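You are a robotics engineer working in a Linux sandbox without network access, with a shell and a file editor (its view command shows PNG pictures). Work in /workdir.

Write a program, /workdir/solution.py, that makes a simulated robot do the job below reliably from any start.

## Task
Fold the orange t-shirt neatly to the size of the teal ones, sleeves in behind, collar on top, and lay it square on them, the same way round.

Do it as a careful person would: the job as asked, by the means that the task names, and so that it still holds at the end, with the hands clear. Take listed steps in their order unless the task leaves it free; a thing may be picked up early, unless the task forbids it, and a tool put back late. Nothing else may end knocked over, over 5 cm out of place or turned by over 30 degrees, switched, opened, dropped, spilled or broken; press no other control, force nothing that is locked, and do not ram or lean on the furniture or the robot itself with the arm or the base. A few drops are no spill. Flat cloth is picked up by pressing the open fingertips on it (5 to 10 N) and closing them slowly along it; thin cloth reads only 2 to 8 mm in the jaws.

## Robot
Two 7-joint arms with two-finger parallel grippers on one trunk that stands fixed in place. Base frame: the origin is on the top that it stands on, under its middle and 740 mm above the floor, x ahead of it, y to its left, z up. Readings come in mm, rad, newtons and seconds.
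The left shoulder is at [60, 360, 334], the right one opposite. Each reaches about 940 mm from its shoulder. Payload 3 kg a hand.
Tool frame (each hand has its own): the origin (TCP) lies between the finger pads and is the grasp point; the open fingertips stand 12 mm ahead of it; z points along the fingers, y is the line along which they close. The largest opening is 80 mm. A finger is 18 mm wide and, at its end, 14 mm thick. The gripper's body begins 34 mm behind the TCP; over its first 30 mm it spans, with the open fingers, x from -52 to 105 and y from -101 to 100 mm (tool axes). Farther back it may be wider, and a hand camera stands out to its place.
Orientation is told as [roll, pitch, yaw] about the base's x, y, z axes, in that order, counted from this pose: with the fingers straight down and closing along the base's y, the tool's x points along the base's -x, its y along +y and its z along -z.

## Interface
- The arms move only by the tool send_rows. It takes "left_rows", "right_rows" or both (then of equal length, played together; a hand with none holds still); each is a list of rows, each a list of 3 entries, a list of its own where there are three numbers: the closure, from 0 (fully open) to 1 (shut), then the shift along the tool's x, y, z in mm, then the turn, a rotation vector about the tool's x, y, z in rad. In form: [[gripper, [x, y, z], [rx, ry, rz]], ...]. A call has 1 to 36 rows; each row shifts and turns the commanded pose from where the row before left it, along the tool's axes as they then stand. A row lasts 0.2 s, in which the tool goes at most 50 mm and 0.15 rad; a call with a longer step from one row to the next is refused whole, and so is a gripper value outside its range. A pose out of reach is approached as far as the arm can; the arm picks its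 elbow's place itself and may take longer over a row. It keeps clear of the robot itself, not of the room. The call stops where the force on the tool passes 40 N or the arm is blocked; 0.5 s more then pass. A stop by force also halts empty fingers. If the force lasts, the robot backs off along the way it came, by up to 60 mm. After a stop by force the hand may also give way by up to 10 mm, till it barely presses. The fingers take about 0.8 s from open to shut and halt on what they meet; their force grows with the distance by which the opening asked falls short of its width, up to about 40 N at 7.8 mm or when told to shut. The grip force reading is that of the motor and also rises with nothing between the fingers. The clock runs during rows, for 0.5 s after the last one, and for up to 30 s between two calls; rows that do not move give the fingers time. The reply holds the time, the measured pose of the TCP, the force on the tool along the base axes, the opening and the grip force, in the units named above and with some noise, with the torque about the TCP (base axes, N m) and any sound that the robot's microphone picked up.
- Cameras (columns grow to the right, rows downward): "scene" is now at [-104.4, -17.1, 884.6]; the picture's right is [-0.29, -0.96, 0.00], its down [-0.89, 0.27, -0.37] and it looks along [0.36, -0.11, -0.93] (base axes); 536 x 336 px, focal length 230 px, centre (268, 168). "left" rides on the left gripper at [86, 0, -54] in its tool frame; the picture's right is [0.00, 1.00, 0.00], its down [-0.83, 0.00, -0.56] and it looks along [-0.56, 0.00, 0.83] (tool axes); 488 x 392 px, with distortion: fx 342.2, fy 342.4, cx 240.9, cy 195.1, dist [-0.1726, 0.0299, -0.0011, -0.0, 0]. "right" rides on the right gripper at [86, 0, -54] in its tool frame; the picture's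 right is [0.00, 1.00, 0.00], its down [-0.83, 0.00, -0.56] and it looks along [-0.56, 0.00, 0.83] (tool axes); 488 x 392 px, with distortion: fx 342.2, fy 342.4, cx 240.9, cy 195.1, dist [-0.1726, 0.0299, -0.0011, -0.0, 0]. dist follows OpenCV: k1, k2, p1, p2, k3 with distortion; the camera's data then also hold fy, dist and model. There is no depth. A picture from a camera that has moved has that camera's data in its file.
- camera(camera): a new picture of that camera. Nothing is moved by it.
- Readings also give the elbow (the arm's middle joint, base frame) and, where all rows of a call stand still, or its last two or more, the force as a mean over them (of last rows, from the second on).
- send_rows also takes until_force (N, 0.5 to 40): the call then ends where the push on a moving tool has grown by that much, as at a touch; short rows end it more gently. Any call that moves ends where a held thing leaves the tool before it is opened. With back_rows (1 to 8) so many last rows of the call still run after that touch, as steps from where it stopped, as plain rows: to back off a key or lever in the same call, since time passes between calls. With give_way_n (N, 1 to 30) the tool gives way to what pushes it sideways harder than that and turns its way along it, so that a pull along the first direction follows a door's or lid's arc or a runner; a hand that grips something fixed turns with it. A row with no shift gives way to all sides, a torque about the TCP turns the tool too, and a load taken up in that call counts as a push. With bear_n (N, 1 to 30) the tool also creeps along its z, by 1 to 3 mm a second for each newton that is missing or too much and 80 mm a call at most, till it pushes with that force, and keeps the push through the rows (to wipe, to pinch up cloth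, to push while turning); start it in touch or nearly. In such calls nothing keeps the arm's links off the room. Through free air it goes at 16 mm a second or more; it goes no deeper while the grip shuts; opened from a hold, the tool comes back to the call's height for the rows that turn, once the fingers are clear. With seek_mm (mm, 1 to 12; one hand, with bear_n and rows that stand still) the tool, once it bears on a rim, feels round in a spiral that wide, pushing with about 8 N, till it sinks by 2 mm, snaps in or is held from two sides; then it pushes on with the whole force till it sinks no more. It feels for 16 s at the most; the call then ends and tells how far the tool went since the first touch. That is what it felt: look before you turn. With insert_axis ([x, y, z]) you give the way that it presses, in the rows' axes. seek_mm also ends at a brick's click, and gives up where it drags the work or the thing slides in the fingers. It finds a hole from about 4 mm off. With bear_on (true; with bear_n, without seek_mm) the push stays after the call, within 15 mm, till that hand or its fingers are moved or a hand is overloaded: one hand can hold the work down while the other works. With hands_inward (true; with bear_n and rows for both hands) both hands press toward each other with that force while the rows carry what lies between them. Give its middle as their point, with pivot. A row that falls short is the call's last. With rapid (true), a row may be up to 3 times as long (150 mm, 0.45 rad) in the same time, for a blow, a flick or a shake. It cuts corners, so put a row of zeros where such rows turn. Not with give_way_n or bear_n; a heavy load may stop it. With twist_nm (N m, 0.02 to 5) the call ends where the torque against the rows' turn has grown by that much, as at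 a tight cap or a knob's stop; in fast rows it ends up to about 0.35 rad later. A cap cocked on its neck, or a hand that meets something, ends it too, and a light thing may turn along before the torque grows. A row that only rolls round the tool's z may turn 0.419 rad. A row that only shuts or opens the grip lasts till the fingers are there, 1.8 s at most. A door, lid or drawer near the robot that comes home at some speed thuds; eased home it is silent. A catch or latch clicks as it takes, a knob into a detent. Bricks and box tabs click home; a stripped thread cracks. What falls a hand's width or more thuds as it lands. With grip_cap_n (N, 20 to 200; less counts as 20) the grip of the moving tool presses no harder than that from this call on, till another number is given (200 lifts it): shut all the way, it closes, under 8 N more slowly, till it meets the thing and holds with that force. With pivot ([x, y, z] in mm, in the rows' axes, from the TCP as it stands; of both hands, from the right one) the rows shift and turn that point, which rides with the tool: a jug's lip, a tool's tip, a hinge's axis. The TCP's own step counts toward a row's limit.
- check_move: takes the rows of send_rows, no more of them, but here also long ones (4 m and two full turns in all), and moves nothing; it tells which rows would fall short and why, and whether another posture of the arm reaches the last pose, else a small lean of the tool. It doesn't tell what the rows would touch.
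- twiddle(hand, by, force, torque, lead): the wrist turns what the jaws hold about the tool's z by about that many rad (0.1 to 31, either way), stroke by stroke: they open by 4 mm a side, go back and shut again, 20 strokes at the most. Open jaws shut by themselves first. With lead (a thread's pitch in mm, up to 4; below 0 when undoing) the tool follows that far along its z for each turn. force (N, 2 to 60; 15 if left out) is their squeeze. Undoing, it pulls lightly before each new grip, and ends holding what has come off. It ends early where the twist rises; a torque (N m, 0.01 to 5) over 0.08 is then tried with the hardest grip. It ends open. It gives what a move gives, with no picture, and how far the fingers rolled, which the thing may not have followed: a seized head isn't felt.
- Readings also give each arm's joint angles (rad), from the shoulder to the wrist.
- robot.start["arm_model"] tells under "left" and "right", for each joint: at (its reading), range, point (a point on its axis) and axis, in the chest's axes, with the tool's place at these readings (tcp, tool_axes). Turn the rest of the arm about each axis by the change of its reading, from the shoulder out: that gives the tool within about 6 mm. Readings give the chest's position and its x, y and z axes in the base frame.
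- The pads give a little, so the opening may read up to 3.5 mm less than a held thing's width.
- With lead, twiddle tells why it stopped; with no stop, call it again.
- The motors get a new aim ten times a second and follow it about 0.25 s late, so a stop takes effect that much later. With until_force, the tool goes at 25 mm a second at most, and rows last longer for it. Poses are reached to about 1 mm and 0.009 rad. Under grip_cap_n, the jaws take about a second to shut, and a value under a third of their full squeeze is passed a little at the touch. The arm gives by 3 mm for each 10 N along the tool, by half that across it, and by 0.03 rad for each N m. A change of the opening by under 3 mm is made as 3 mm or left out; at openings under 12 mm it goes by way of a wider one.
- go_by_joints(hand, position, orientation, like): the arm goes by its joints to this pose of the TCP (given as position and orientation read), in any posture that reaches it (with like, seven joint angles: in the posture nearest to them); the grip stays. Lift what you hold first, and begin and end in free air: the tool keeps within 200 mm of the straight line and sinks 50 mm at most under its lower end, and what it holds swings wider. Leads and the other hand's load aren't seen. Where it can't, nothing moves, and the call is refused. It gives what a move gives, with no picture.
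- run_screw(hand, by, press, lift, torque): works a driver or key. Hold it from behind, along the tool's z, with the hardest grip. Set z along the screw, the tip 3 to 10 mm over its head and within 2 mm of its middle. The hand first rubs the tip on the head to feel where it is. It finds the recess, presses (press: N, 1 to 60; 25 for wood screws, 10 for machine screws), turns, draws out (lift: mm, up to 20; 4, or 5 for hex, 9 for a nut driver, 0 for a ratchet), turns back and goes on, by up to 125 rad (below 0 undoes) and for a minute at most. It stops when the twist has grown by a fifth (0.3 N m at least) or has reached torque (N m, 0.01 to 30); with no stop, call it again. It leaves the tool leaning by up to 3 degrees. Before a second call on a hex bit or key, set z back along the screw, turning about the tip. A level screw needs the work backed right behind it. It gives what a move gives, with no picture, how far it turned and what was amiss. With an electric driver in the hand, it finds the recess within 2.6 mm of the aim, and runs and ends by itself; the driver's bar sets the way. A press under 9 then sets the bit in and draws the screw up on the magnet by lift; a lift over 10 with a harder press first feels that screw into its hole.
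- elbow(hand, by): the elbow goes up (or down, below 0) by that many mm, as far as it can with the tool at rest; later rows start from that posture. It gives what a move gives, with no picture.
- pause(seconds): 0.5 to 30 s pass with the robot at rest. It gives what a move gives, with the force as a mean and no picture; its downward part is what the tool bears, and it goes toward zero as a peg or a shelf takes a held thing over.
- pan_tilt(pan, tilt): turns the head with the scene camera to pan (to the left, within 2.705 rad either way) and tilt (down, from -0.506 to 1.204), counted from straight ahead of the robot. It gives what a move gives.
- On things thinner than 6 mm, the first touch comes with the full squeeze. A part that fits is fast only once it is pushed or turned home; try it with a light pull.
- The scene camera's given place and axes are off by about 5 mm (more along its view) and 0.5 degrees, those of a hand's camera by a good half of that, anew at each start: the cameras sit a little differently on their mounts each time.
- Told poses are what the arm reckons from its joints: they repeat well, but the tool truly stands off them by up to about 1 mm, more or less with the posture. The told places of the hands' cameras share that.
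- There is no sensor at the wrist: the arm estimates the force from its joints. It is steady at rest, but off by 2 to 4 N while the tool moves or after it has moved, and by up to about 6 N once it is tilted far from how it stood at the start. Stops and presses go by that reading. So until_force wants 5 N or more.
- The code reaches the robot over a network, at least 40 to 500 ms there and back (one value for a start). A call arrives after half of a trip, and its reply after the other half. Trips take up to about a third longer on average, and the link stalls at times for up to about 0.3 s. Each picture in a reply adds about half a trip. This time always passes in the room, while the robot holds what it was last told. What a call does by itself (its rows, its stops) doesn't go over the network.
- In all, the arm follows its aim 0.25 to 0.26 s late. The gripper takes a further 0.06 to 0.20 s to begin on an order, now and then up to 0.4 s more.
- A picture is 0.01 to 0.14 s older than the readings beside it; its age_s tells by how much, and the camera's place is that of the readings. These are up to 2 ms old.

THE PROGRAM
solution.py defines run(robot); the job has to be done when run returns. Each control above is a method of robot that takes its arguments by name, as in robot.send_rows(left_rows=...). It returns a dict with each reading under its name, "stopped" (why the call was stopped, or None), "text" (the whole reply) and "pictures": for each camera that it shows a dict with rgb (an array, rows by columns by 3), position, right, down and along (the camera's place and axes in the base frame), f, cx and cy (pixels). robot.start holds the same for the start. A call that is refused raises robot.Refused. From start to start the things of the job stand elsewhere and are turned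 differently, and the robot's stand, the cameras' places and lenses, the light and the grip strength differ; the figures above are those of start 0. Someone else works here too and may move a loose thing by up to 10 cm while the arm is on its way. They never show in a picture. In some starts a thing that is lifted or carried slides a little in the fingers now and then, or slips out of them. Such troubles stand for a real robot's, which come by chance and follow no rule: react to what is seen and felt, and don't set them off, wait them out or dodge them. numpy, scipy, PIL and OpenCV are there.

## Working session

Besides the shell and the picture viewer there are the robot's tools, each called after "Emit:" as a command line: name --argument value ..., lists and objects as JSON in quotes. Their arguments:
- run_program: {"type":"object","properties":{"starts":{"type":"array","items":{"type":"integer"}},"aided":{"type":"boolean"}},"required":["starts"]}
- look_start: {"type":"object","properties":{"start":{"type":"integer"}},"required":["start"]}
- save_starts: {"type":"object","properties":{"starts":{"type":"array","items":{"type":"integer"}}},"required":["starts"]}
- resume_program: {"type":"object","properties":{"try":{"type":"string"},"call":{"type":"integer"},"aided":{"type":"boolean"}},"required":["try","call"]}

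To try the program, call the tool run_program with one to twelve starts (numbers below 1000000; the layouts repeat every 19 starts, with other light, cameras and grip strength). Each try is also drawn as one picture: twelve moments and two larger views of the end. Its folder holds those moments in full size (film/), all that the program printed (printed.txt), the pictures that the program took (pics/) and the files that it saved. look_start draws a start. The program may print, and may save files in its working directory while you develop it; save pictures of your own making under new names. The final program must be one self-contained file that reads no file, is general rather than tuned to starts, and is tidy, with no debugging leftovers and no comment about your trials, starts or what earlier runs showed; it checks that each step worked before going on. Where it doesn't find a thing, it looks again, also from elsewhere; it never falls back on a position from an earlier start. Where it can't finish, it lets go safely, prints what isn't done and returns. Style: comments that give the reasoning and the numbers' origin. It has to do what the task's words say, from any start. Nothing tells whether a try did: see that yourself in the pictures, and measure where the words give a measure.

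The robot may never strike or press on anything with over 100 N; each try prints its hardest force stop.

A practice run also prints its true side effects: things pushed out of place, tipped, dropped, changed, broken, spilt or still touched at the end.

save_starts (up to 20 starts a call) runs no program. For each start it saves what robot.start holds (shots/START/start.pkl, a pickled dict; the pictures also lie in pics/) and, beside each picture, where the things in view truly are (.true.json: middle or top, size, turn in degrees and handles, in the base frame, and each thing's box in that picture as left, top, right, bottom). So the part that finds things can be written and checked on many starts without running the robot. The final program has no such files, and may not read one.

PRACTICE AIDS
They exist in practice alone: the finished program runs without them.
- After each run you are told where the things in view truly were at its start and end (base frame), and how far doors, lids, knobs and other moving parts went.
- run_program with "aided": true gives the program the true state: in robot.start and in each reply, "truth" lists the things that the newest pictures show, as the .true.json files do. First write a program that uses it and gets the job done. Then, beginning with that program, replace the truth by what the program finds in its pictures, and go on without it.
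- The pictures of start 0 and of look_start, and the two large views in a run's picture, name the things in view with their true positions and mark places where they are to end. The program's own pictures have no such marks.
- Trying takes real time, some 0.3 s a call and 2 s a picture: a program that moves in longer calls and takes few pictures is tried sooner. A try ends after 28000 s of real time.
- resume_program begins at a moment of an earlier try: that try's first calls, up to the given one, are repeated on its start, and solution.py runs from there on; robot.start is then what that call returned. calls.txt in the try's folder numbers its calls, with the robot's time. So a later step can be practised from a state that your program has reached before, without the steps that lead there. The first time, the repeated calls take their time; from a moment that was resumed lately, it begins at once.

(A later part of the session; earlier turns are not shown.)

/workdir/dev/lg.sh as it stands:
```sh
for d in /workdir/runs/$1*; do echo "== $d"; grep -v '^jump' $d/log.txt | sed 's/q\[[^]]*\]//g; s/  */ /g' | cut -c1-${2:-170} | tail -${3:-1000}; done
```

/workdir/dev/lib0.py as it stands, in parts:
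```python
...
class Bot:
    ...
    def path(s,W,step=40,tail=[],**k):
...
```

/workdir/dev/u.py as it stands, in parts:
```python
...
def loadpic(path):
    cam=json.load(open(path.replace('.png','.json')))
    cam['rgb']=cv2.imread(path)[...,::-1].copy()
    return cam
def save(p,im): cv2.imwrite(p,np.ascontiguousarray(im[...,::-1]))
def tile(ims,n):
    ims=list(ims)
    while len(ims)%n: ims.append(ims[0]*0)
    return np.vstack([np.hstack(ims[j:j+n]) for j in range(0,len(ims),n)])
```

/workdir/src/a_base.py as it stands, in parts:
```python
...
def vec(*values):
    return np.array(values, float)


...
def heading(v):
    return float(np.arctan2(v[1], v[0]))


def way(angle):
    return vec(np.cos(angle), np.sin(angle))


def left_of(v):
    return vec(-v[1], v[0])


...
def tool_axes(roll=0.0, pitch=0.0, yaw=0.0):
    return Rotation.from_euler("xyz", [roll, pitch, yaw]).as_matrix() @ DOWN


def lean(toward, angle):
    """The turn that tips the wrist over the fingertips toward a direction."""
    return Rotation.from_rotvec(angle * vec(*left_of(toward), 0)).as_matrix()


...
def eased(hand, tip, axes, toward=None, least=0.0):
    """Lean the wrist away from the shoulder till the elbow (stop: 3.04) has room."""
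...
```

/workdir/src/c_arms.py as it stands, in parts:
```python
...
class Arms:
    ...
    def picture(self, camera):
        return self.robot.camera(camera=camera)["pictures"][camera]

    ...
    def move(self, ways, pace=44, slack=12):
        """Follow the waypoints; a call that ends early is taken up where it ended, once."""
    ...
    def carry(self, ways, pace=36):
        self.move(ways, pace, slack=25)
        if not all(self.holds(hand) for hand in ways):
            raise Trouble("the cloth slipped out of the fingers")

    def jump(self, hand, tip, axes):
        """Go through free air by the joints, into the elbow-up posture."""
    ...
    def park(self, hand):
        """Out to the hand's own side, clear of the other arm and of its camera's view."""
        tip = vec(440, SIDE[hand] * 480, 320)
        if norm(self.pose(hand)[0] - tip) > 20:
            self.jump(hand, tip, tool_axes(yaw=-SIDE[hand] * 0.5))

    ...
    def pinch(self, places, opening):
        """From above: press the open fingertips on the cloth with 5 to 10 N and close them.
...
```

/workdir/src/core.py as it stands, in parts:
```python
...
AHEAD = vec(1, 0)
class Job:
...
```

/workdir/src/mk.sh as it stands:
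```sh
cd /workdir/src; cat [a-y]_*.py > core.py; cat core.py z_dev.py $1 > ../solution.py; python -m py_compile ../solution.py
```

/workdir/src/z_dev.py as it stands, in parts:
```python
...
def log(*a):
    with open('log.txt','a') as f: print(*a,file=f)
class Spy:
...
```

View /tmp/m0.png

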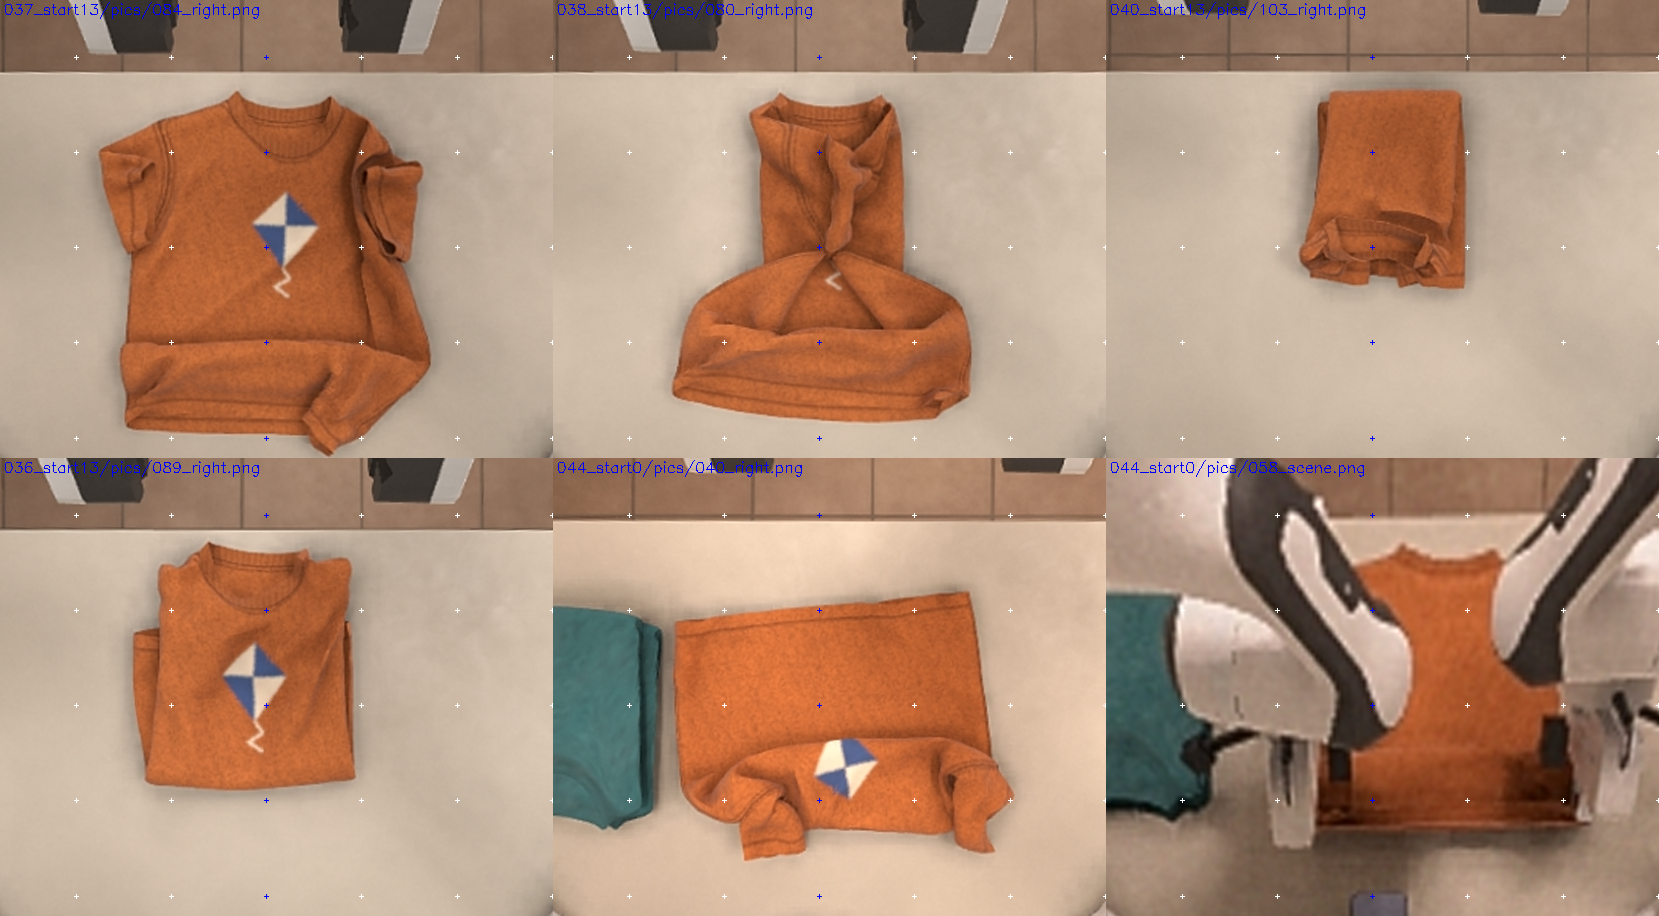

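```bash
cd /workdir/src; cat > t3.py <<'E'
def run(robot):
    j=Job(Spy(robot)); a=j.arms; h='left'
    try:
        a.park('right')
        p=vec(340,-92+16); n=vec(0,-1)
        R=tool_axes(yaw=-np.pi+0.0)
        a.jump(h,(*p,120),R); a.pinch({h:p},60)
        a.carry({h:[((*(p-20*n),50),),((*(p-90*n),150),),((*(p-130*n),240),),(None,None,None,3)]},30); a.picture('scene')
        C=vec(300,484); d=way(np.radians(68)); yaw=heading(d)-np.pi/2
        def P(s,z,t=0,yaw=yaw):
            tip=vec(*(C+s*d),z); return (tip,eased(h,tip,lean(d,t)@tool_axes(yaw=yaw),-left_of(d)))
        a.carry({h:[((380,120,250),tool_axes(yaw=-1.7)),((330,240,250),tool_axes(yaw=-.6)),P(-150,215),(None,None,None,3)]},30); a.picture('scene')
        a.carry({h:[P(-60,180),P(15,130,.1),P(60,85,.2),P(85,58,.25)]},22); a.picture('scene')
        a.move({h:[(None,None,56.),P(100,80,.25),P(100,160)]},25,slack=30)
        a.jump(h,(420,480,400),tool_axes(pitch=.7)); a.picture(h)
    except Trouble as e:
        log('TROUBLE',e); a.picture('scene')
E
sh mk.sh t3.py; tail -5 ../runs/036_start13/calls.txt | cut -c1-200
```

```text
62 164.3 s send_rows
63 167.1 s send_rows
64 171.8 s go_by_joints
65 174.9 s go_by_joints
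66 175.0 s camera
```

Emit:
resume_program --try "036_start13" --call 66 --aided true

```text
start 13: the program ran to its end; ended at 204 s after 14 calls; force stops 0; side effects: none; picture: runs/045_start13/film.png
truly, at the start (base frame, mm): orange t-shirt middle [288.0, 42.0, 22.0], its own corners (two of the hem, then the upper outer ends) [[326.0, 82.0, 3.0], [286.0, 35.0, 2.0], [234.0, 87.0, 1.0], [371.0, -49.0, 2.0]], the middle of its top edge [258.0, -8.0, 2.0], 22% lying open; folded teal t-shirt middle [300.0, 484.0, 31.0], turned 68.0 degrees; folded teal t-shirt middle [290.0, 480.0, 10.0], turned 66.0 degrees
truly, at the end (base frame, mm): orange t-shirt middle [313.0, 422.0, 42.0], its own corners (two of the hem, then the upper outer ends) [[321.0, 224.0, 2.0], [332.0, 336.0, 2.0], [255.0, 463.0, 45.0], [306.0, 291.0, 5.0]], the middle of its top edge [209.0, 473.0, 43.0], 36% lying open; folded teal t-shirt middle [300.0, 484.0, 31.0], turned 68.0 degrees
```

```bash
cd /workdir/dev; sh lg.sh 045 200; python - <<'E'
from u import *
import glob
ps=sorted(glob.glob('../runs/045_start13/pics/*.png'))
ims=[cv2.resize(loadpic(p)['rgb'],(804,504),interpolation=cv2.INTER_CUBIC) for p in ps if '/000' not in p]
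save('/tmp/m0.png',tile(ims,2))
E
```

```text
== /workdir/runs/045_start13
send t=181.9 r=9 l [340 -76 14] F0 g60.5 u81 
send t=183.1 r=18 l [341 -76 7] F16 g61.0 u82 
send t=184.6 r=29 l [342 -78 8] F17 g3.5 u83 
send t=188.0 r=48 l [341 54 240] F-1 g3.5 u-72 
pic scene [[356, 98, 10], [372, 8, 11], [382, 43, 108], [371, 81, 8]] [443.0, 52.0, 122.0] 0.15 258.0
send t=194.2 r=86 l [244 345 214] F-2 g3.5 u-195 
pic scene [[325, 206, 2], [335, 311, 2], [226, 368, 88], [311, 261, 5]] [173.0, 382.0, 90.0] 0.23 236.0
send t=198.1 r=117 l [333 563 57] F-1 g3.5 u34 
pic scene [[321, 224, 2], [332, 336, 2], [255, 463, 47], [306, 292, 6]] [211.0, 474.0, 44.0] 0.36 80.0
send t=200.9 r=132 l [338 577 159] F-0 g55.7 u-102 
pic left [[321, 224, 2], [332, 336, 2], [255, 463, 45], [306, 291, 5]] [209.0, 473.0, 43.0] 0.36 84.0
```

View /tmp/m0.png

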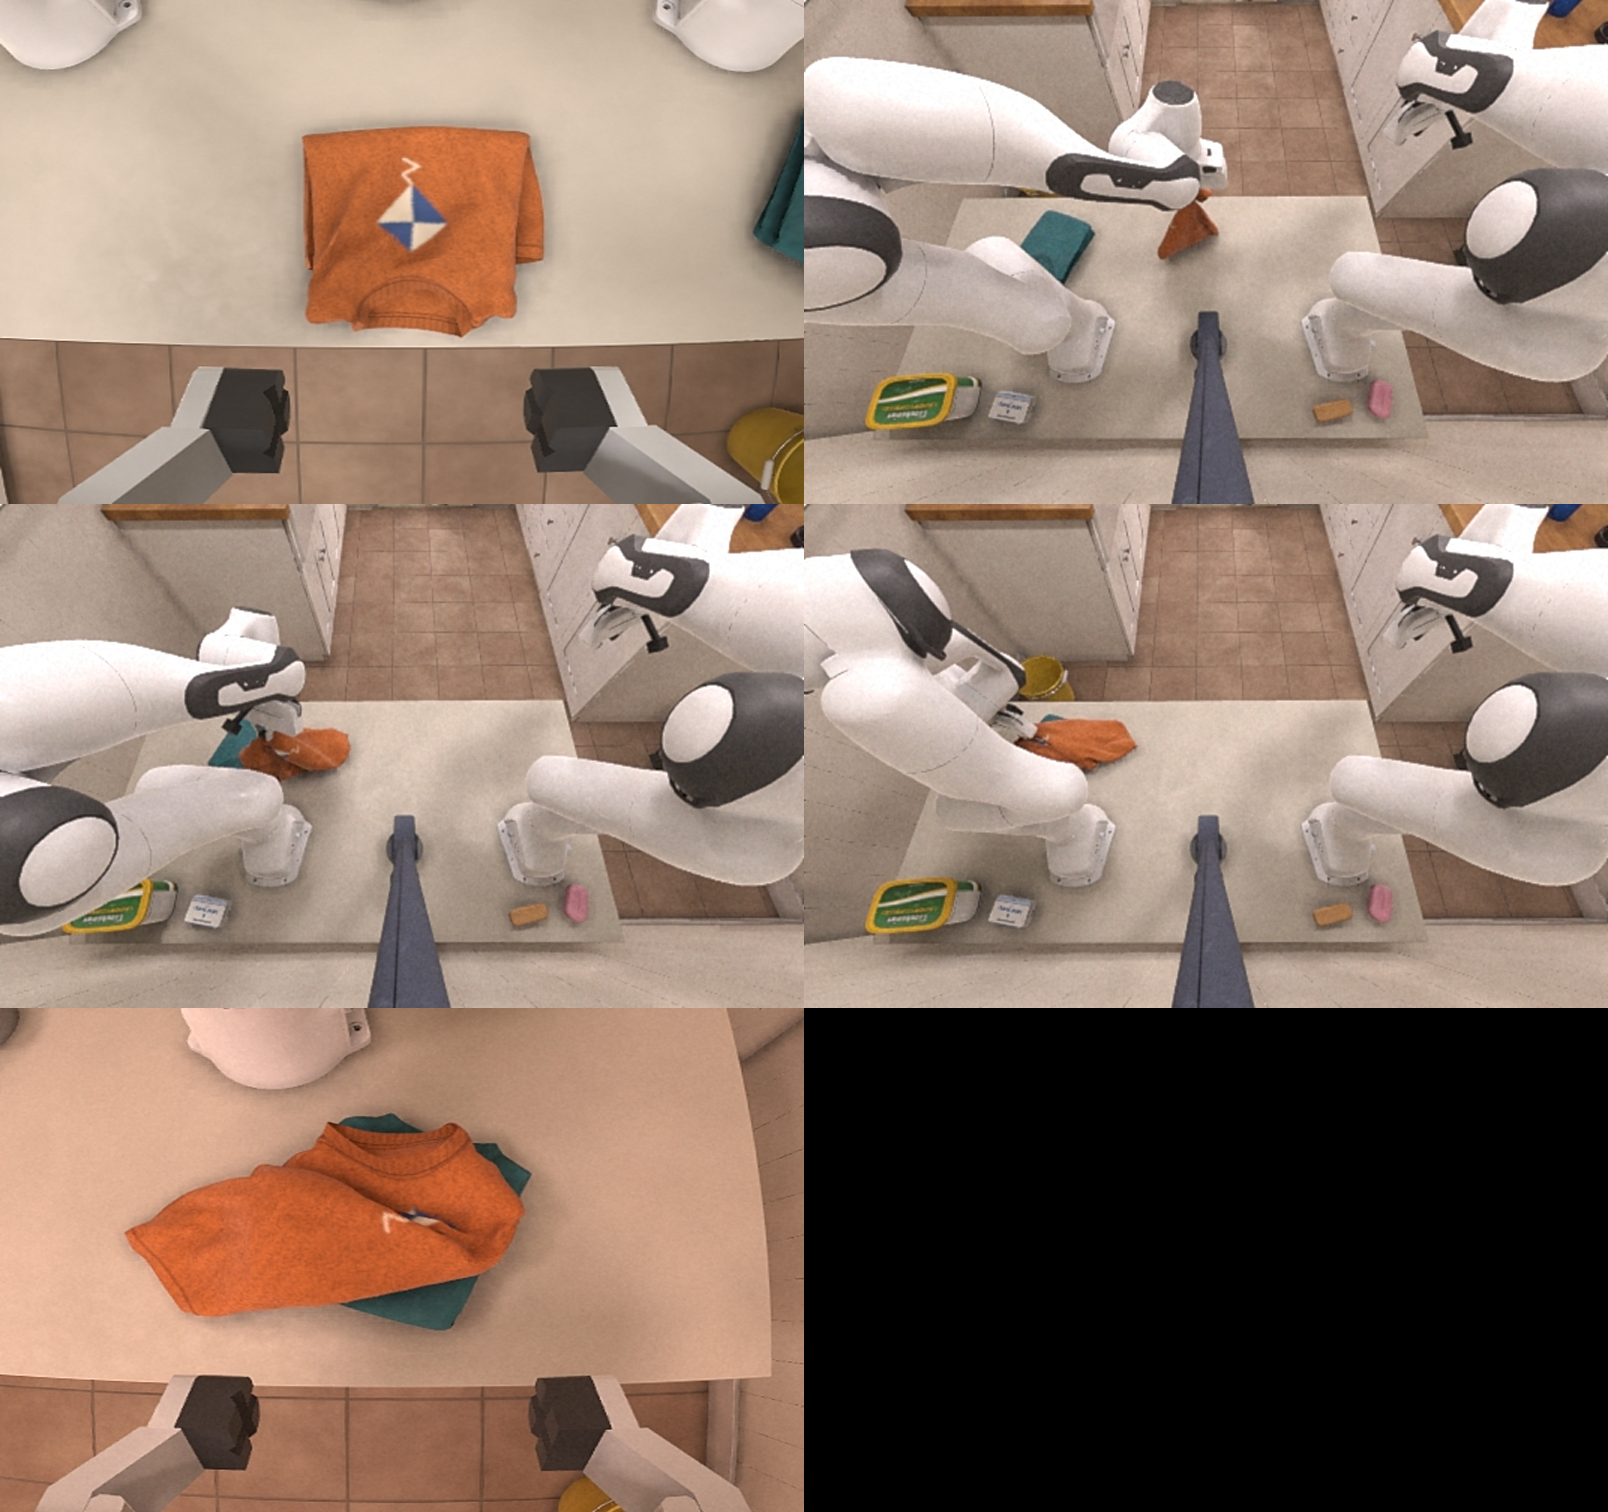

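View /workdir/runs/045_start13/film.png

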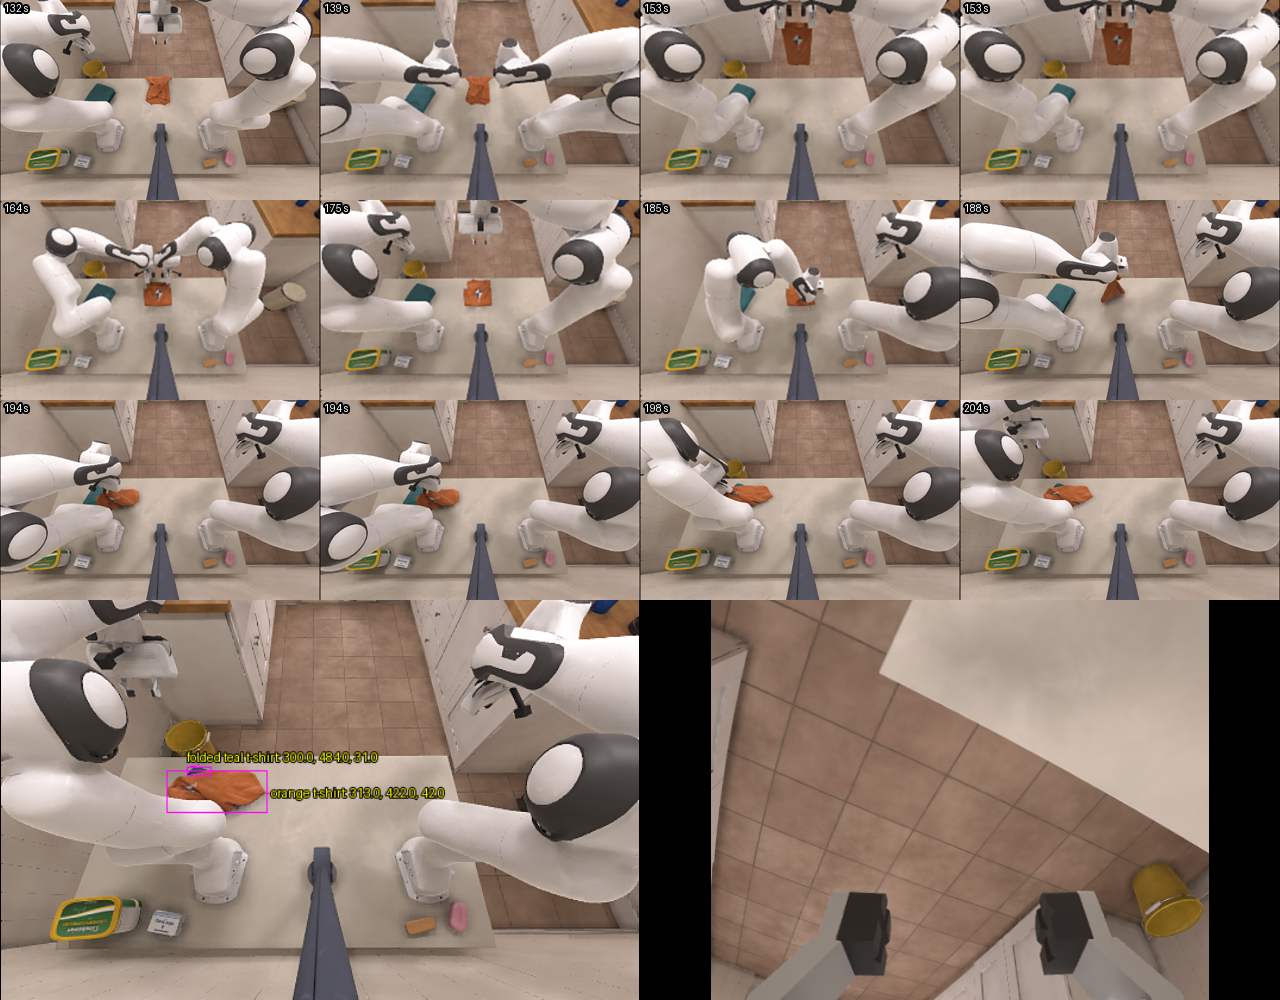

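```bash
cd /workdir/src; cat > t3.py <<'E'
def run(robot):
    j=Job(Spy(robot)); a=j.arms; h='left'
    try:
        a.park('right')
        n=vec(-1,0); p=vec(215,13)-16*n
        R=tool_axes(yaw=-np.pi/2)
        a.jump(h,(*p,120),R); a.pinch({h:p},60)
        a.carry({h:[((*(p-20*n),60),),((*(p-90*n),180),),((*(p-150*n),300),),(None,None,None,3)]},30); a.picture('scene')
        C=vec(300,484); d=way(np.radians(-22)); yaw=heading(d)+np.pi/2
        def P(s,z,t=0,yaw=yaw):
            tip=vec(*(C+s*d),z); return (tip,eased(h,tip,lean(d,t)@tool_axes(yaw=yaw)))
        a.carry({h:[((380,200,320),tool_axes(yaw=-.4)),((360,400,320),tool_axes(yaw=.7)),P(-115,310,.5),(None,None,None,3)]},30); a.picture('scene')
        a.carry({h:[P(-115,270,.5),P(-85,245,.5),P(-10,190,.5),P(55,130,.5),P(90,85,.5),P(104,58,.5)]},22); a.picture('scene')
        a.move({h:[(None,None,44.),P(125,80,.5),P(135,160,.3)]},25,slack=30)
        a.jump(h,(420,480,400),tool_axes(pitch=.7)); a.picture(h)
    except Trouble as e:
        log('TROUBLE',e); a.picture('scene')
E
sh mk.sh t3.py
```

```text
(no output)
```

Emit:
resume_program --try "036_start13" --call 66 --aided true

```text
start 13: the program ran to its end; ended at 205 s after 14 calls; force stops 0; side effects: none; picture: runs/046_start13/film.png
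truly, at the start (base frame, mm): orange t-shirt middle [288.0, 42.0, 22.0], its own corners (two of the hem, then the upper outer ends) [[326.0, 82.0, 3.0], [286.0, 35.0, 2.0], [234.0, 87.0, 1.0], [371.0, -49.0, 2.0]], the middle of its top edge [258.0, -8.0, 2.0], 22% lying open; folded teal t-shirt middle [300.0, 484.0, 31.0], turned 68.0 degrees; folded teal t-shirt middle [290.0, 480.0, 10.0], turned 66.0 degrees
truly, at the end (base frame, mm): orange t-shirt middle [291.0, 490.0, 64.0], its own corners (two of the hem, then the upper outer ends) [[235.0, 484.0, 49.0], [277.0, 506.0, 43.0], [232.0, 591.0, 43.0], [196.0, 445.0, 49.0]], the middle of its top edge [191.0, 506.0, 43.0], 25% lying open; folded teal t-shirt middle [300.0, 484.0, 31.0], turned 68.0 degrees; folded teal t-shirt middle [290.0, 480.0, 10.0], turned 66.0 degrees
```

```bash
cd /workdir/dev; cat > raw.py <<'E'
import sys,glob
from u import *
# raw.py RUN first [cols]
ps=sorted(glob.glob(f'/workdir/runs/{sys.argv[1]}*/pics/*.png'))
ps=[p for p in ps if '/000' not in p][int(sys.argv[2]):]
n=int(sys.argv[3]) if len(sys.argv)>3 else 2
w=1608//n
ims=[cv2.resize(loadpic(p)['rgb'],(w,w*2//3),interpolation=cv2.INTER_CUBIC) for p in ps]
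save('/tmp/m0.png',tile(ims,n))
E
cat ../runs/046*/log.txt | cut -c1-200; python raw.py 046 1
```

```text
jump t=177.9 r=4 r [ 440 -480  320] F-0 g43.9 u-143 q[-0.3 -0.5 -0.   2.5 -0.   1.1 -0.8] 
jump t=180.8 r=7 l [231  13 120] F0 g44.4 u-20 q[ 1.  -0.1  0.2  2.8  0.   0.4 -0.5] 
send t=182.1 r=11 l [231  13  15] F-0 g60.4 u44 q[ 1.   0.3  0.1  2.7 -0.2  0.1 -0.3] 
send t=183.3 r=23 l [232  13   4] F9 g60.2 u46 q[ 1.1  0.4  0.   2.7 -0.2  0.1 -0.3] 
send t=184.8 r=38 l [233  12   4] F8 g4.6 u48 q[ 1.   0.4  0.   2.7 -0.2  0.1 -0.3] 
send t=188.6 r=70 l [381  13 300] F0 g4.6 u-58 q[ 0.7 -0.2  0.1  2.4  0.   1.  -0.8] 
pic scene [[350, 34, 105], [343, -1, 123], [370, -12, 71], [385, 86, 68]] [391.0, 27.0, 75.0] 0.14 322.0
send t=194.8 r=113 l [194 527 310] F-2 g4.3 u-243 q[-0.4 -0.9 -0.1  2.9 -0.4  1.6  0.8] 
pic scene [[193, 497, 103], [218, 510, 121], [227, 582, 64], [172, 467, 70]] [174.0, 526.0, 86.0] 0.14 330.0
send t=199.5 r=159 l [397 445  57] F0 g4.3 u60 q[-0.2  0.2  0.1  2.6 -0.4  0.8  1.3] 
pic scene [[236, 483, 49], [277, 506, 43], [232, 591, 43], [197, 445, 49]] [192.0, 506.0, 44.0] 0.24 121.0
send t=202.1 r=177 l [425 433 160] F-1 g44.3 u-40 q[-0.2 -0.1  0.1  2.6 -0.2  0.9  1.2] 
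jump t=204.9 r=180 l [420 481 400] F-3 g44.3 u-36 q[-0.2 -0.1  0.   2.  -0.2  2.  -0.2] 
pic left [[235, 484, 49], [277, 506, 43], [232, 591, 43], [196, 445, 49]] [191.0, 506.0, 43.0] 0.25 115.0
```

View /tmp/m0.png

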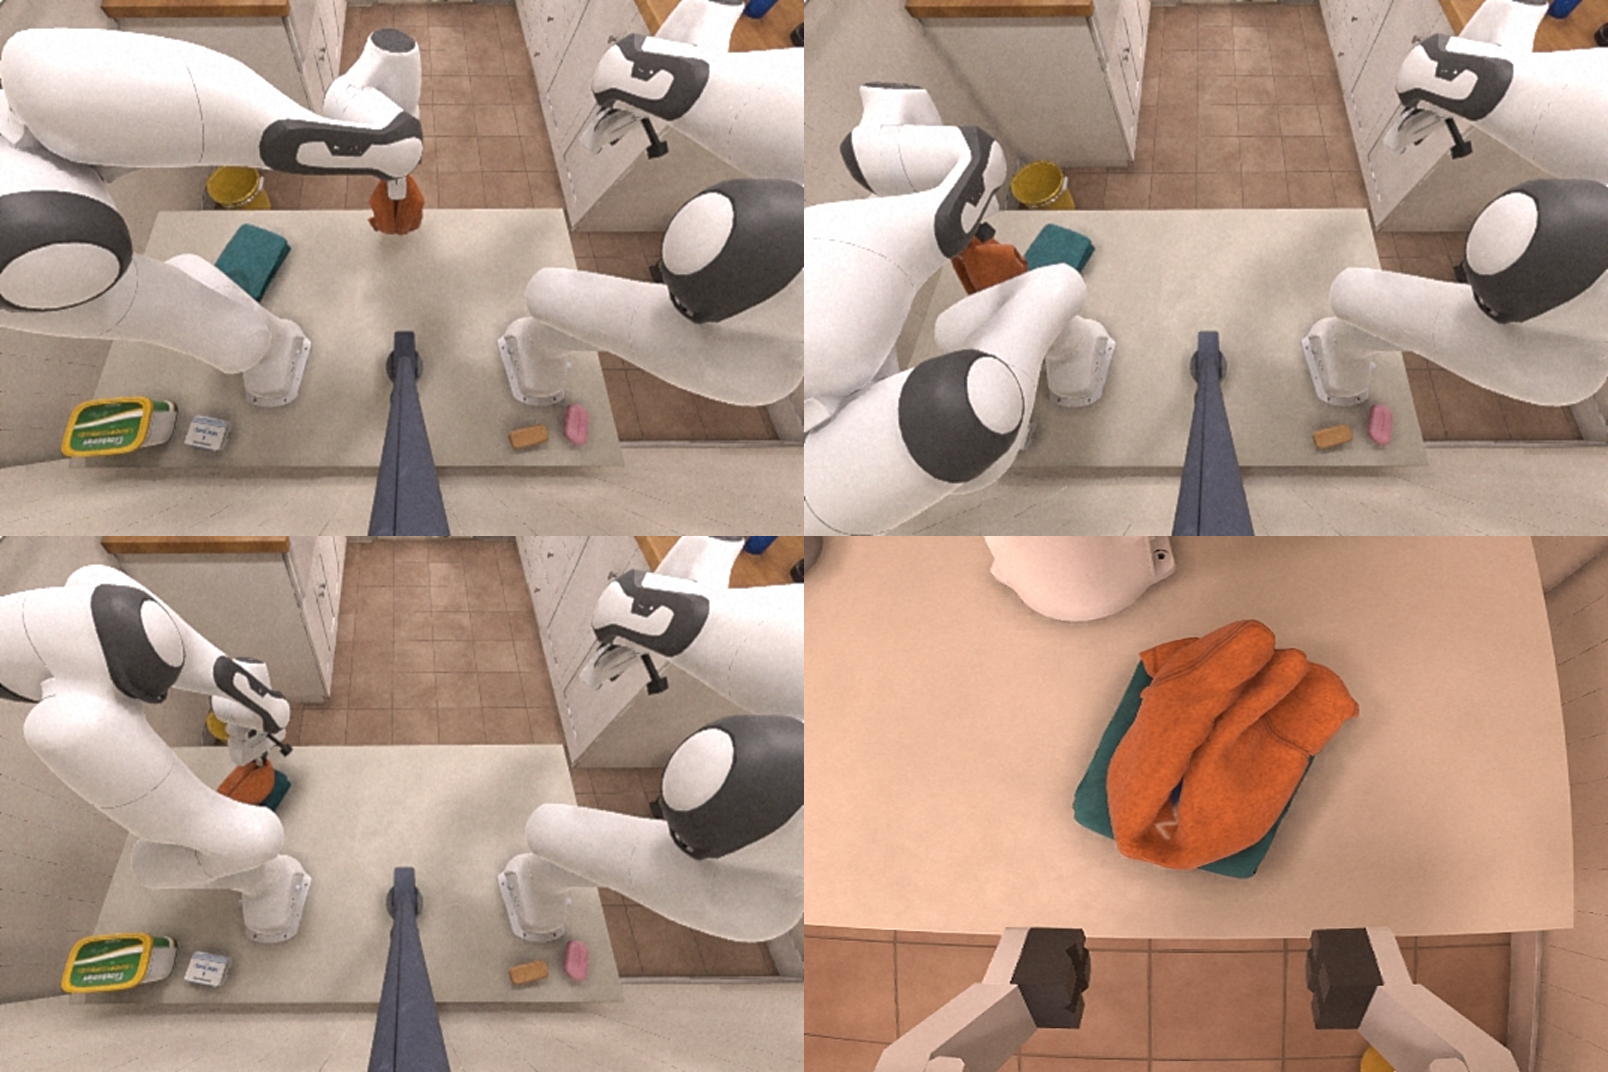

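```bash
cd /workdir/dev; cat ../runs/028*/log.txt | cut -c1-220; python raw.py 028 0; ls ../runs/028*/pics
```

```text
jump t=175.7 left [330. 108. 120.] [ 0.7 -0.1  0.   2.8  0.   0.4  0.7] 
t=176.9 r=4 n=3 l [331. 108.  14.] e1 F0 g55.8 q[ 0.7  0.3  0.   2.8 -0.1  0.1  0.8] 
t=178.3 r=10 n=3 l [331. 107.   7.] e6 F15 g55.4 q[ 0.7  0.3  0.   2.8 -0.1  0.   0.8] 
t=180.4 r=18 n=1 l [332. 106.   7.] e6 F18 g6.8 q[ 0.7  0.3  0.   2.8 -0.1  0.   0.8] 
t=184.0 r=28 n=15 l [318. 390. 101.] e1 F-1 g6.4 q[-0.2 -0.1  0.1  2.9 -0.   0.8 -0.1] 
pic scene [[252, 340, 63], [288, 337, 55], [312, 348, 37], [339, 369, 51]] [217.0, 371.0, 40.0] 0.21 133.0
t=186.0 r=19 n=6 l [328. 520.  75.] e0 F1 g6.4 q[-0.4 -0.  -0.2  2.9 -0.3  0.4 -0.5] 
pic scene [[254, 457, 72], [289, 437, 79], [316, 445, 56], [348, 468, 54]] [226.0, 467.0, 43.0] 0.24 109.0
t=188.8 r=19 n=8 l [332. 563. 150.] e0 F-0 g55.6 q[-0.5 -0.3 -0.1  2.9 -0.1  0.6 -0.9] 
jump t=191.5 left [400. 480. 380.] [-0.4 -0.1  0.2  2.  -0.2  1.9 -0.2] 
pic left [[260, 502, 71], [294, 484, 71], [317, 483, 53], [349, 503, 55]] [227.0, 504.0, 43.0] 0.26 85.0
086_left.json
086_left.png
093_scene.json
093_scene.png
095_scene.json
095_scene.png
098_left.json
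098_left.png
```

View /tmp/m0.png

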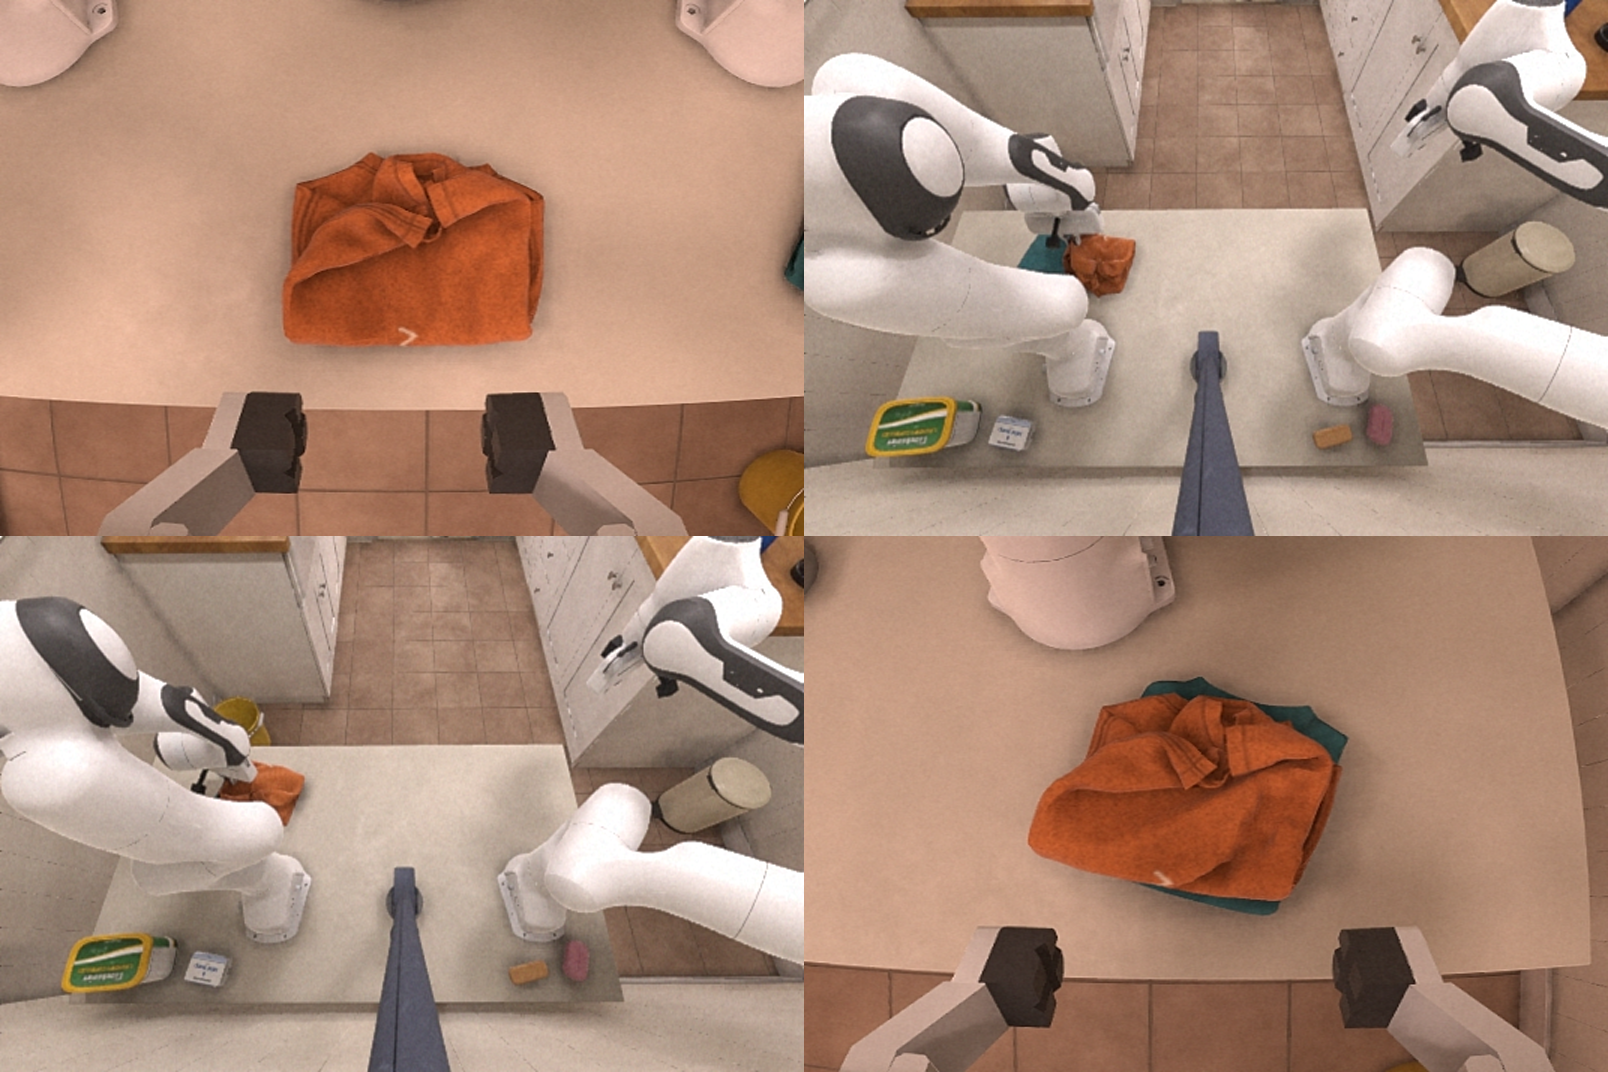

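```bash
cd /workdir/src; cat > t3.py <<'E'
def run(robot):
    j=Job(Spy(robot)); a=j.arms; h='left'
    try:
        a.jump('right',(520,130,330),tool_axes(roll=-.0,pitch=.25,yaw=-1.9))
        n=vec(0,1); op=56.; p=vec(335,143-op/2)
        R=lean(n,.1)@tool_axes()
        a.jump(h,(*p,120),R)
        a.move({h:[((*p,50),None,op),((*p,18),)]})
        a.move({h:[((*p,3),None,None,3),(None,)]})
        q=p-n*(op/2-6)
        a.move({h:[((*q,2),None,12.,5),(None,None,0.),(None,)]})
        a.move({h:[(None,None,0.)]})
        C=vec(300,484); d=way(np.radians(68))
        def P(x,y,z,yaw,t=.2):
            tip=vec(x,y,z); return (tip,eased(h,tip,lean(way(yaw+np.pi/2),t)@tool_axes(yaw=yaw),way(yaw)))
        a.carry({h:[P(335,130,22,0),P(315,260,25,0),P(305,330,60,0)]},25); a.picture('scene'); a.picture('right')
        a.carry({h:[P(303,380,90,-.1),P(305,430,90,-.2)]},20); a.picture('scene'); a.picture('right')
        a.carry({h:[P(318,510,70,-.38),P(*(C+65*d),56,-.38)]},20); a.picture('right')
        e=C+65*d
        a.move({h:[P(*(e+20*d),58,-.38)+(50.,4),P(*(e+35*d),75,-.38),P(*(e+35*d),160,-.38)]},25,slack=30)
        a.jump(h,(420,480,400),tool_axes(pitch=.7)); a.picture(h)
    except Trouble as e:
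        log('TROUBLE',e); a.picture('scene')
E
sh mk.sh t3.py; cd ../dev; python - <<'E'
import sys; sys.path.insert(0,'../src')
from core import *
import numpy as np
for o in [(0,.25,-1.9),(0,-.3,-1.9),(0,.1,1.9),(0,0,-1.3)]:
    R=tool_axes(*o); print(o,np.round(R@[-.56,0,.83],2), np.round(R@[86,0,-66]))
E
```

```text
(0, 0.25, -1.9) [-0.11 -0.32 -0.94] [22. 63. 85.]
(0, -0.3, -1.9) [-0.25 -0.74 -0.63] [33. 96. 38.]
(0, 0.1, 1.9) [-0.15  0.45 -0.88] [ 26. -75.  74.]
(0, 0, -1.3) [ 0.15 -0.54 -0.83] [-23.  83.  66.]
```

```bash
cd /workdir/src; sed -i "s/a.jump('right',(520,130,330),tool_axes(roll=-.0,pitch=.25,yaw=-1.9))/a.jump('right',(600,200,230),tool_axes(pitch=-.3,yaw=2.55))/" t3.py; sed -i "s/a.move({h:\[(None,None,0.)\]})/a.move({h:[(None,None,0.)]}); a.picture('right')/" t3.py; sh mk.sh t3.py
```

```text
(no output)
```

Emit:
resume_program --try "036_start13" --call 66 --aided true

```text
start 13: the program ran to its end; ended at 201 s after 18 calls; force stops 0; side effects: none; picture: runs/047_start13/film.png
truly, at the start (base frame, mm): orange t-shirt middle [288.0, 42.0, 22.0], its own corners (two of the hem, then the upper outer ends) [[326.0, 82.0, 3.0], [286.0, 35.0, 2.0], [234.0, 87.0, 1.0], [371.0, -49.0, 2.0]], the middle of its top edge [258.0, -8.0, 2.0], 22% lying open; folded teal t-shirt middle [300.0, 484.0, 31.0], turned 68.0 degrees; folded teal t-shirt middle [290.0, 480.0, 10.0], turned 66.0 degrees
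truly, at the end (base frame, mm): orange t-shirt middle [308.0, 453.0, 45.0], its own corners (two of the hem, then the upper outer ends) [[367.0, 537.0, 53.0], [339.0, 373.0, 31.0], [365.0, 393.0, 42.0], [367.0, 479.0, 47.0]], the middle of its top edge [419.0, 424.0, 12.0], 32% lying open; folded teal t-shirt middle [302.0, 501.0, 31.0], turned 70.0 degrees; folded teal t-shirt middle [291.0, 484.0, 10.0], turned 66.0 degrees
```

```bash
cd /workdir/dev; cat ../runs/047*/log.txt | cut -c1-200; python raw.py 047 1 3
```

```text
jump t=179.2 r=5 r [600 200 230] F-1 g43.9 u203 q[ 0.6  1.   0.2  0.7  0.1  1.5 -1.8] 
jump t=181.8 r=7 l [335 115 120] F0 g44.4 u-36 q[ 0.7 -0.1 -0.   2.9  0.2  0.3  0.5] 
send t=183.0 r=12 l [335 115  18] F1 g56.4 u66 q[0.7 0.3 0.2 2.8 0.8 0.  0.1] 
send t=184.5 r=23 l [335 114   5] F6 g56.5 u87 q[ 0.6  0.4  0.3  2.7  0.8 -0.   0. ] 
send t=186.7 r=46 l [336  93   6] F13 g7.4 u80 q[ 0.7  0.4  0.2  2.7  0.8 -0.   0.1] 
send t=187.6 r=53 l [336  93   6] F13 g7.4 u80 q[ 0.7  0.4  0.2  2.7  0.8 -0.   0.1] 
pic right [[375, 106, 13], [392, -40, 9], [403, 34, 4], [393, 100, 8]] [469.0, 15.0, 2.0] 0.33 41.0
send t=190.8 r=86 l [305 330  60] F-2 g7.3 u-6 q[-0.2  0.   0.3  2.9  0.3  0.7 -0.2] 
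pic scene [[343, 339, 46], [355, 192, 8], [364, 267, 2], [356, 335, 21]] [431.0, 253.0, 2.0] 0.32 89.0
pic right [[343, 339, 46], [355, 192, 8], [364, 267, 2], [356, 335, 21]] [431.0, 253.0, 2.0] 0.32 89.0
send t=193.0 r=110 l [305 429  90] F-1 g7.3 u-45 q[-0.4 -0.1  0.1  2.9  0.1  0.7 -0.5] 
pic scene [[346, 427, 79], [333, 292, 9], [355, 359, 12], [349, 379, 48]] [404.0, 341.0, 2.0] 0.29 117.0
pic right [[346, 427, 79], [333, 292, 9], [355, 359, 12], [349, 379, 48]] [404.0, 341.0, 2.0] 0.29 117.0
send t=195.5 r=141 l [324 544  57] F0 g7.3 u11 q[-0.5  0.1 -0.1  2.8  0.3  0.4 -1.3] 
pic right [[365, 533, 58], [339, 373, 32], [365, 393, 42], [366, 479, 46]] [418.0, 427.0, 14.0] 0.31 81.0
send t=198.3 r=164 l [337 577 160] F-2 g50.0 u-65 q[-0.5 -0.2 -0.2  2.7  0.1  0.8 -1.1] 
jump t=200.7 r=167 l [420 480 400] F-1 g50.0 u-35 q[-0.4 -0.1  0.1  2.  -0.2  2.  -0.2] 
pic left [[367, 537, 53], [339, 373, 31], [365, 393, 42], [367, 479, 47]] [419.0, 424.0, 12.0] 0.32 79.0
```

View /tmp/m0.png

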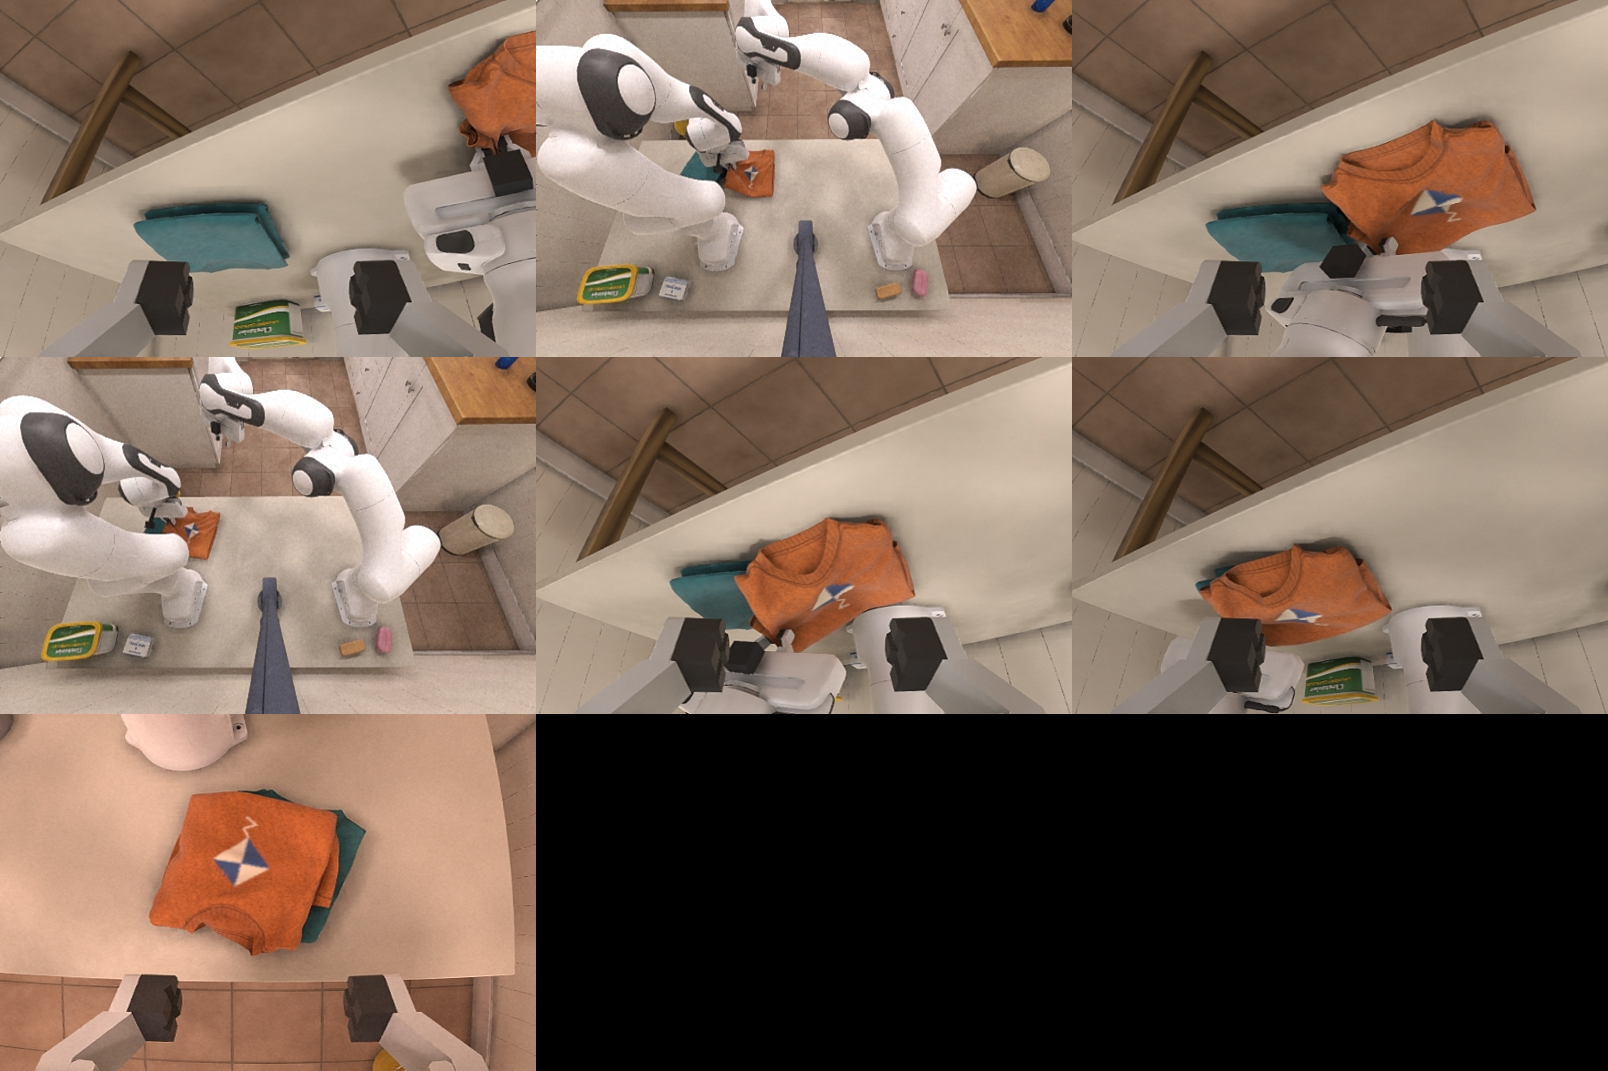

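```bash
cd /workdir/src; cat > t3.py <<'E'
def run(robot):
    j=Job(Spy(robot)); a=j.arms; h='left'
    try:
        a.jump('right',(600,100,230),tool_axes(pitch=-.45,yaw=2.55))
        n=vec(0,1); op=56.; p=vec(335,143-op/2)
        R=lean(n,.1)@lean(AHEAD,.25)@tool_axes()
        a.jump(h,(*p,120),R)
        a.move({h:[((*p,50),None,op),((*p,20),)]})
        a.move({h:[((*p,4),None,None,3),(None,)]})
        q=p-n*(op/2-6)
        a.move({h:[((*q,3),None,12.,5),(None,None,0.),(None,)]})
        C=vec(302,484); d=way(np.radians(68))
        def P(x,y,z,yaw,t=.2):
            tip=vec(x,y,z); return (tip,lean(way(yaw+np.pi/2),t)@lean(way(yaw),.25)@tool_axes(yaw=yaw))
        def S(s,z,t=.2): return P(*(C+s*d),z,-.38,t)
        a.carry({h:[P(335,130,60,0),P(320,200,180,0),P(300,300,265,-.2),S(-90,265),(None,None,None,3)]},25); a.picture('scene'); a.picture('right')
        a.carry({h:[S(-85,225),S(-55,200),S(0,150)]},20); a.picture('right')
        a.carry({h:[S(45,105),S(68,70),S(75,56)]},20); a.picture('right')
        a.move({h:[S(95,58)+(50.,4),S(110,75),S(110,160)]},25,slack=30)
        a.jump(h,(420,480,400),tool_axes(pitch=.7)); a.picture(h)
    except Trouble as e:
        log('TROUBLE',e); a.picture('scene')
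E
sh mk.sh t3.py
```

```text
(no output)
```

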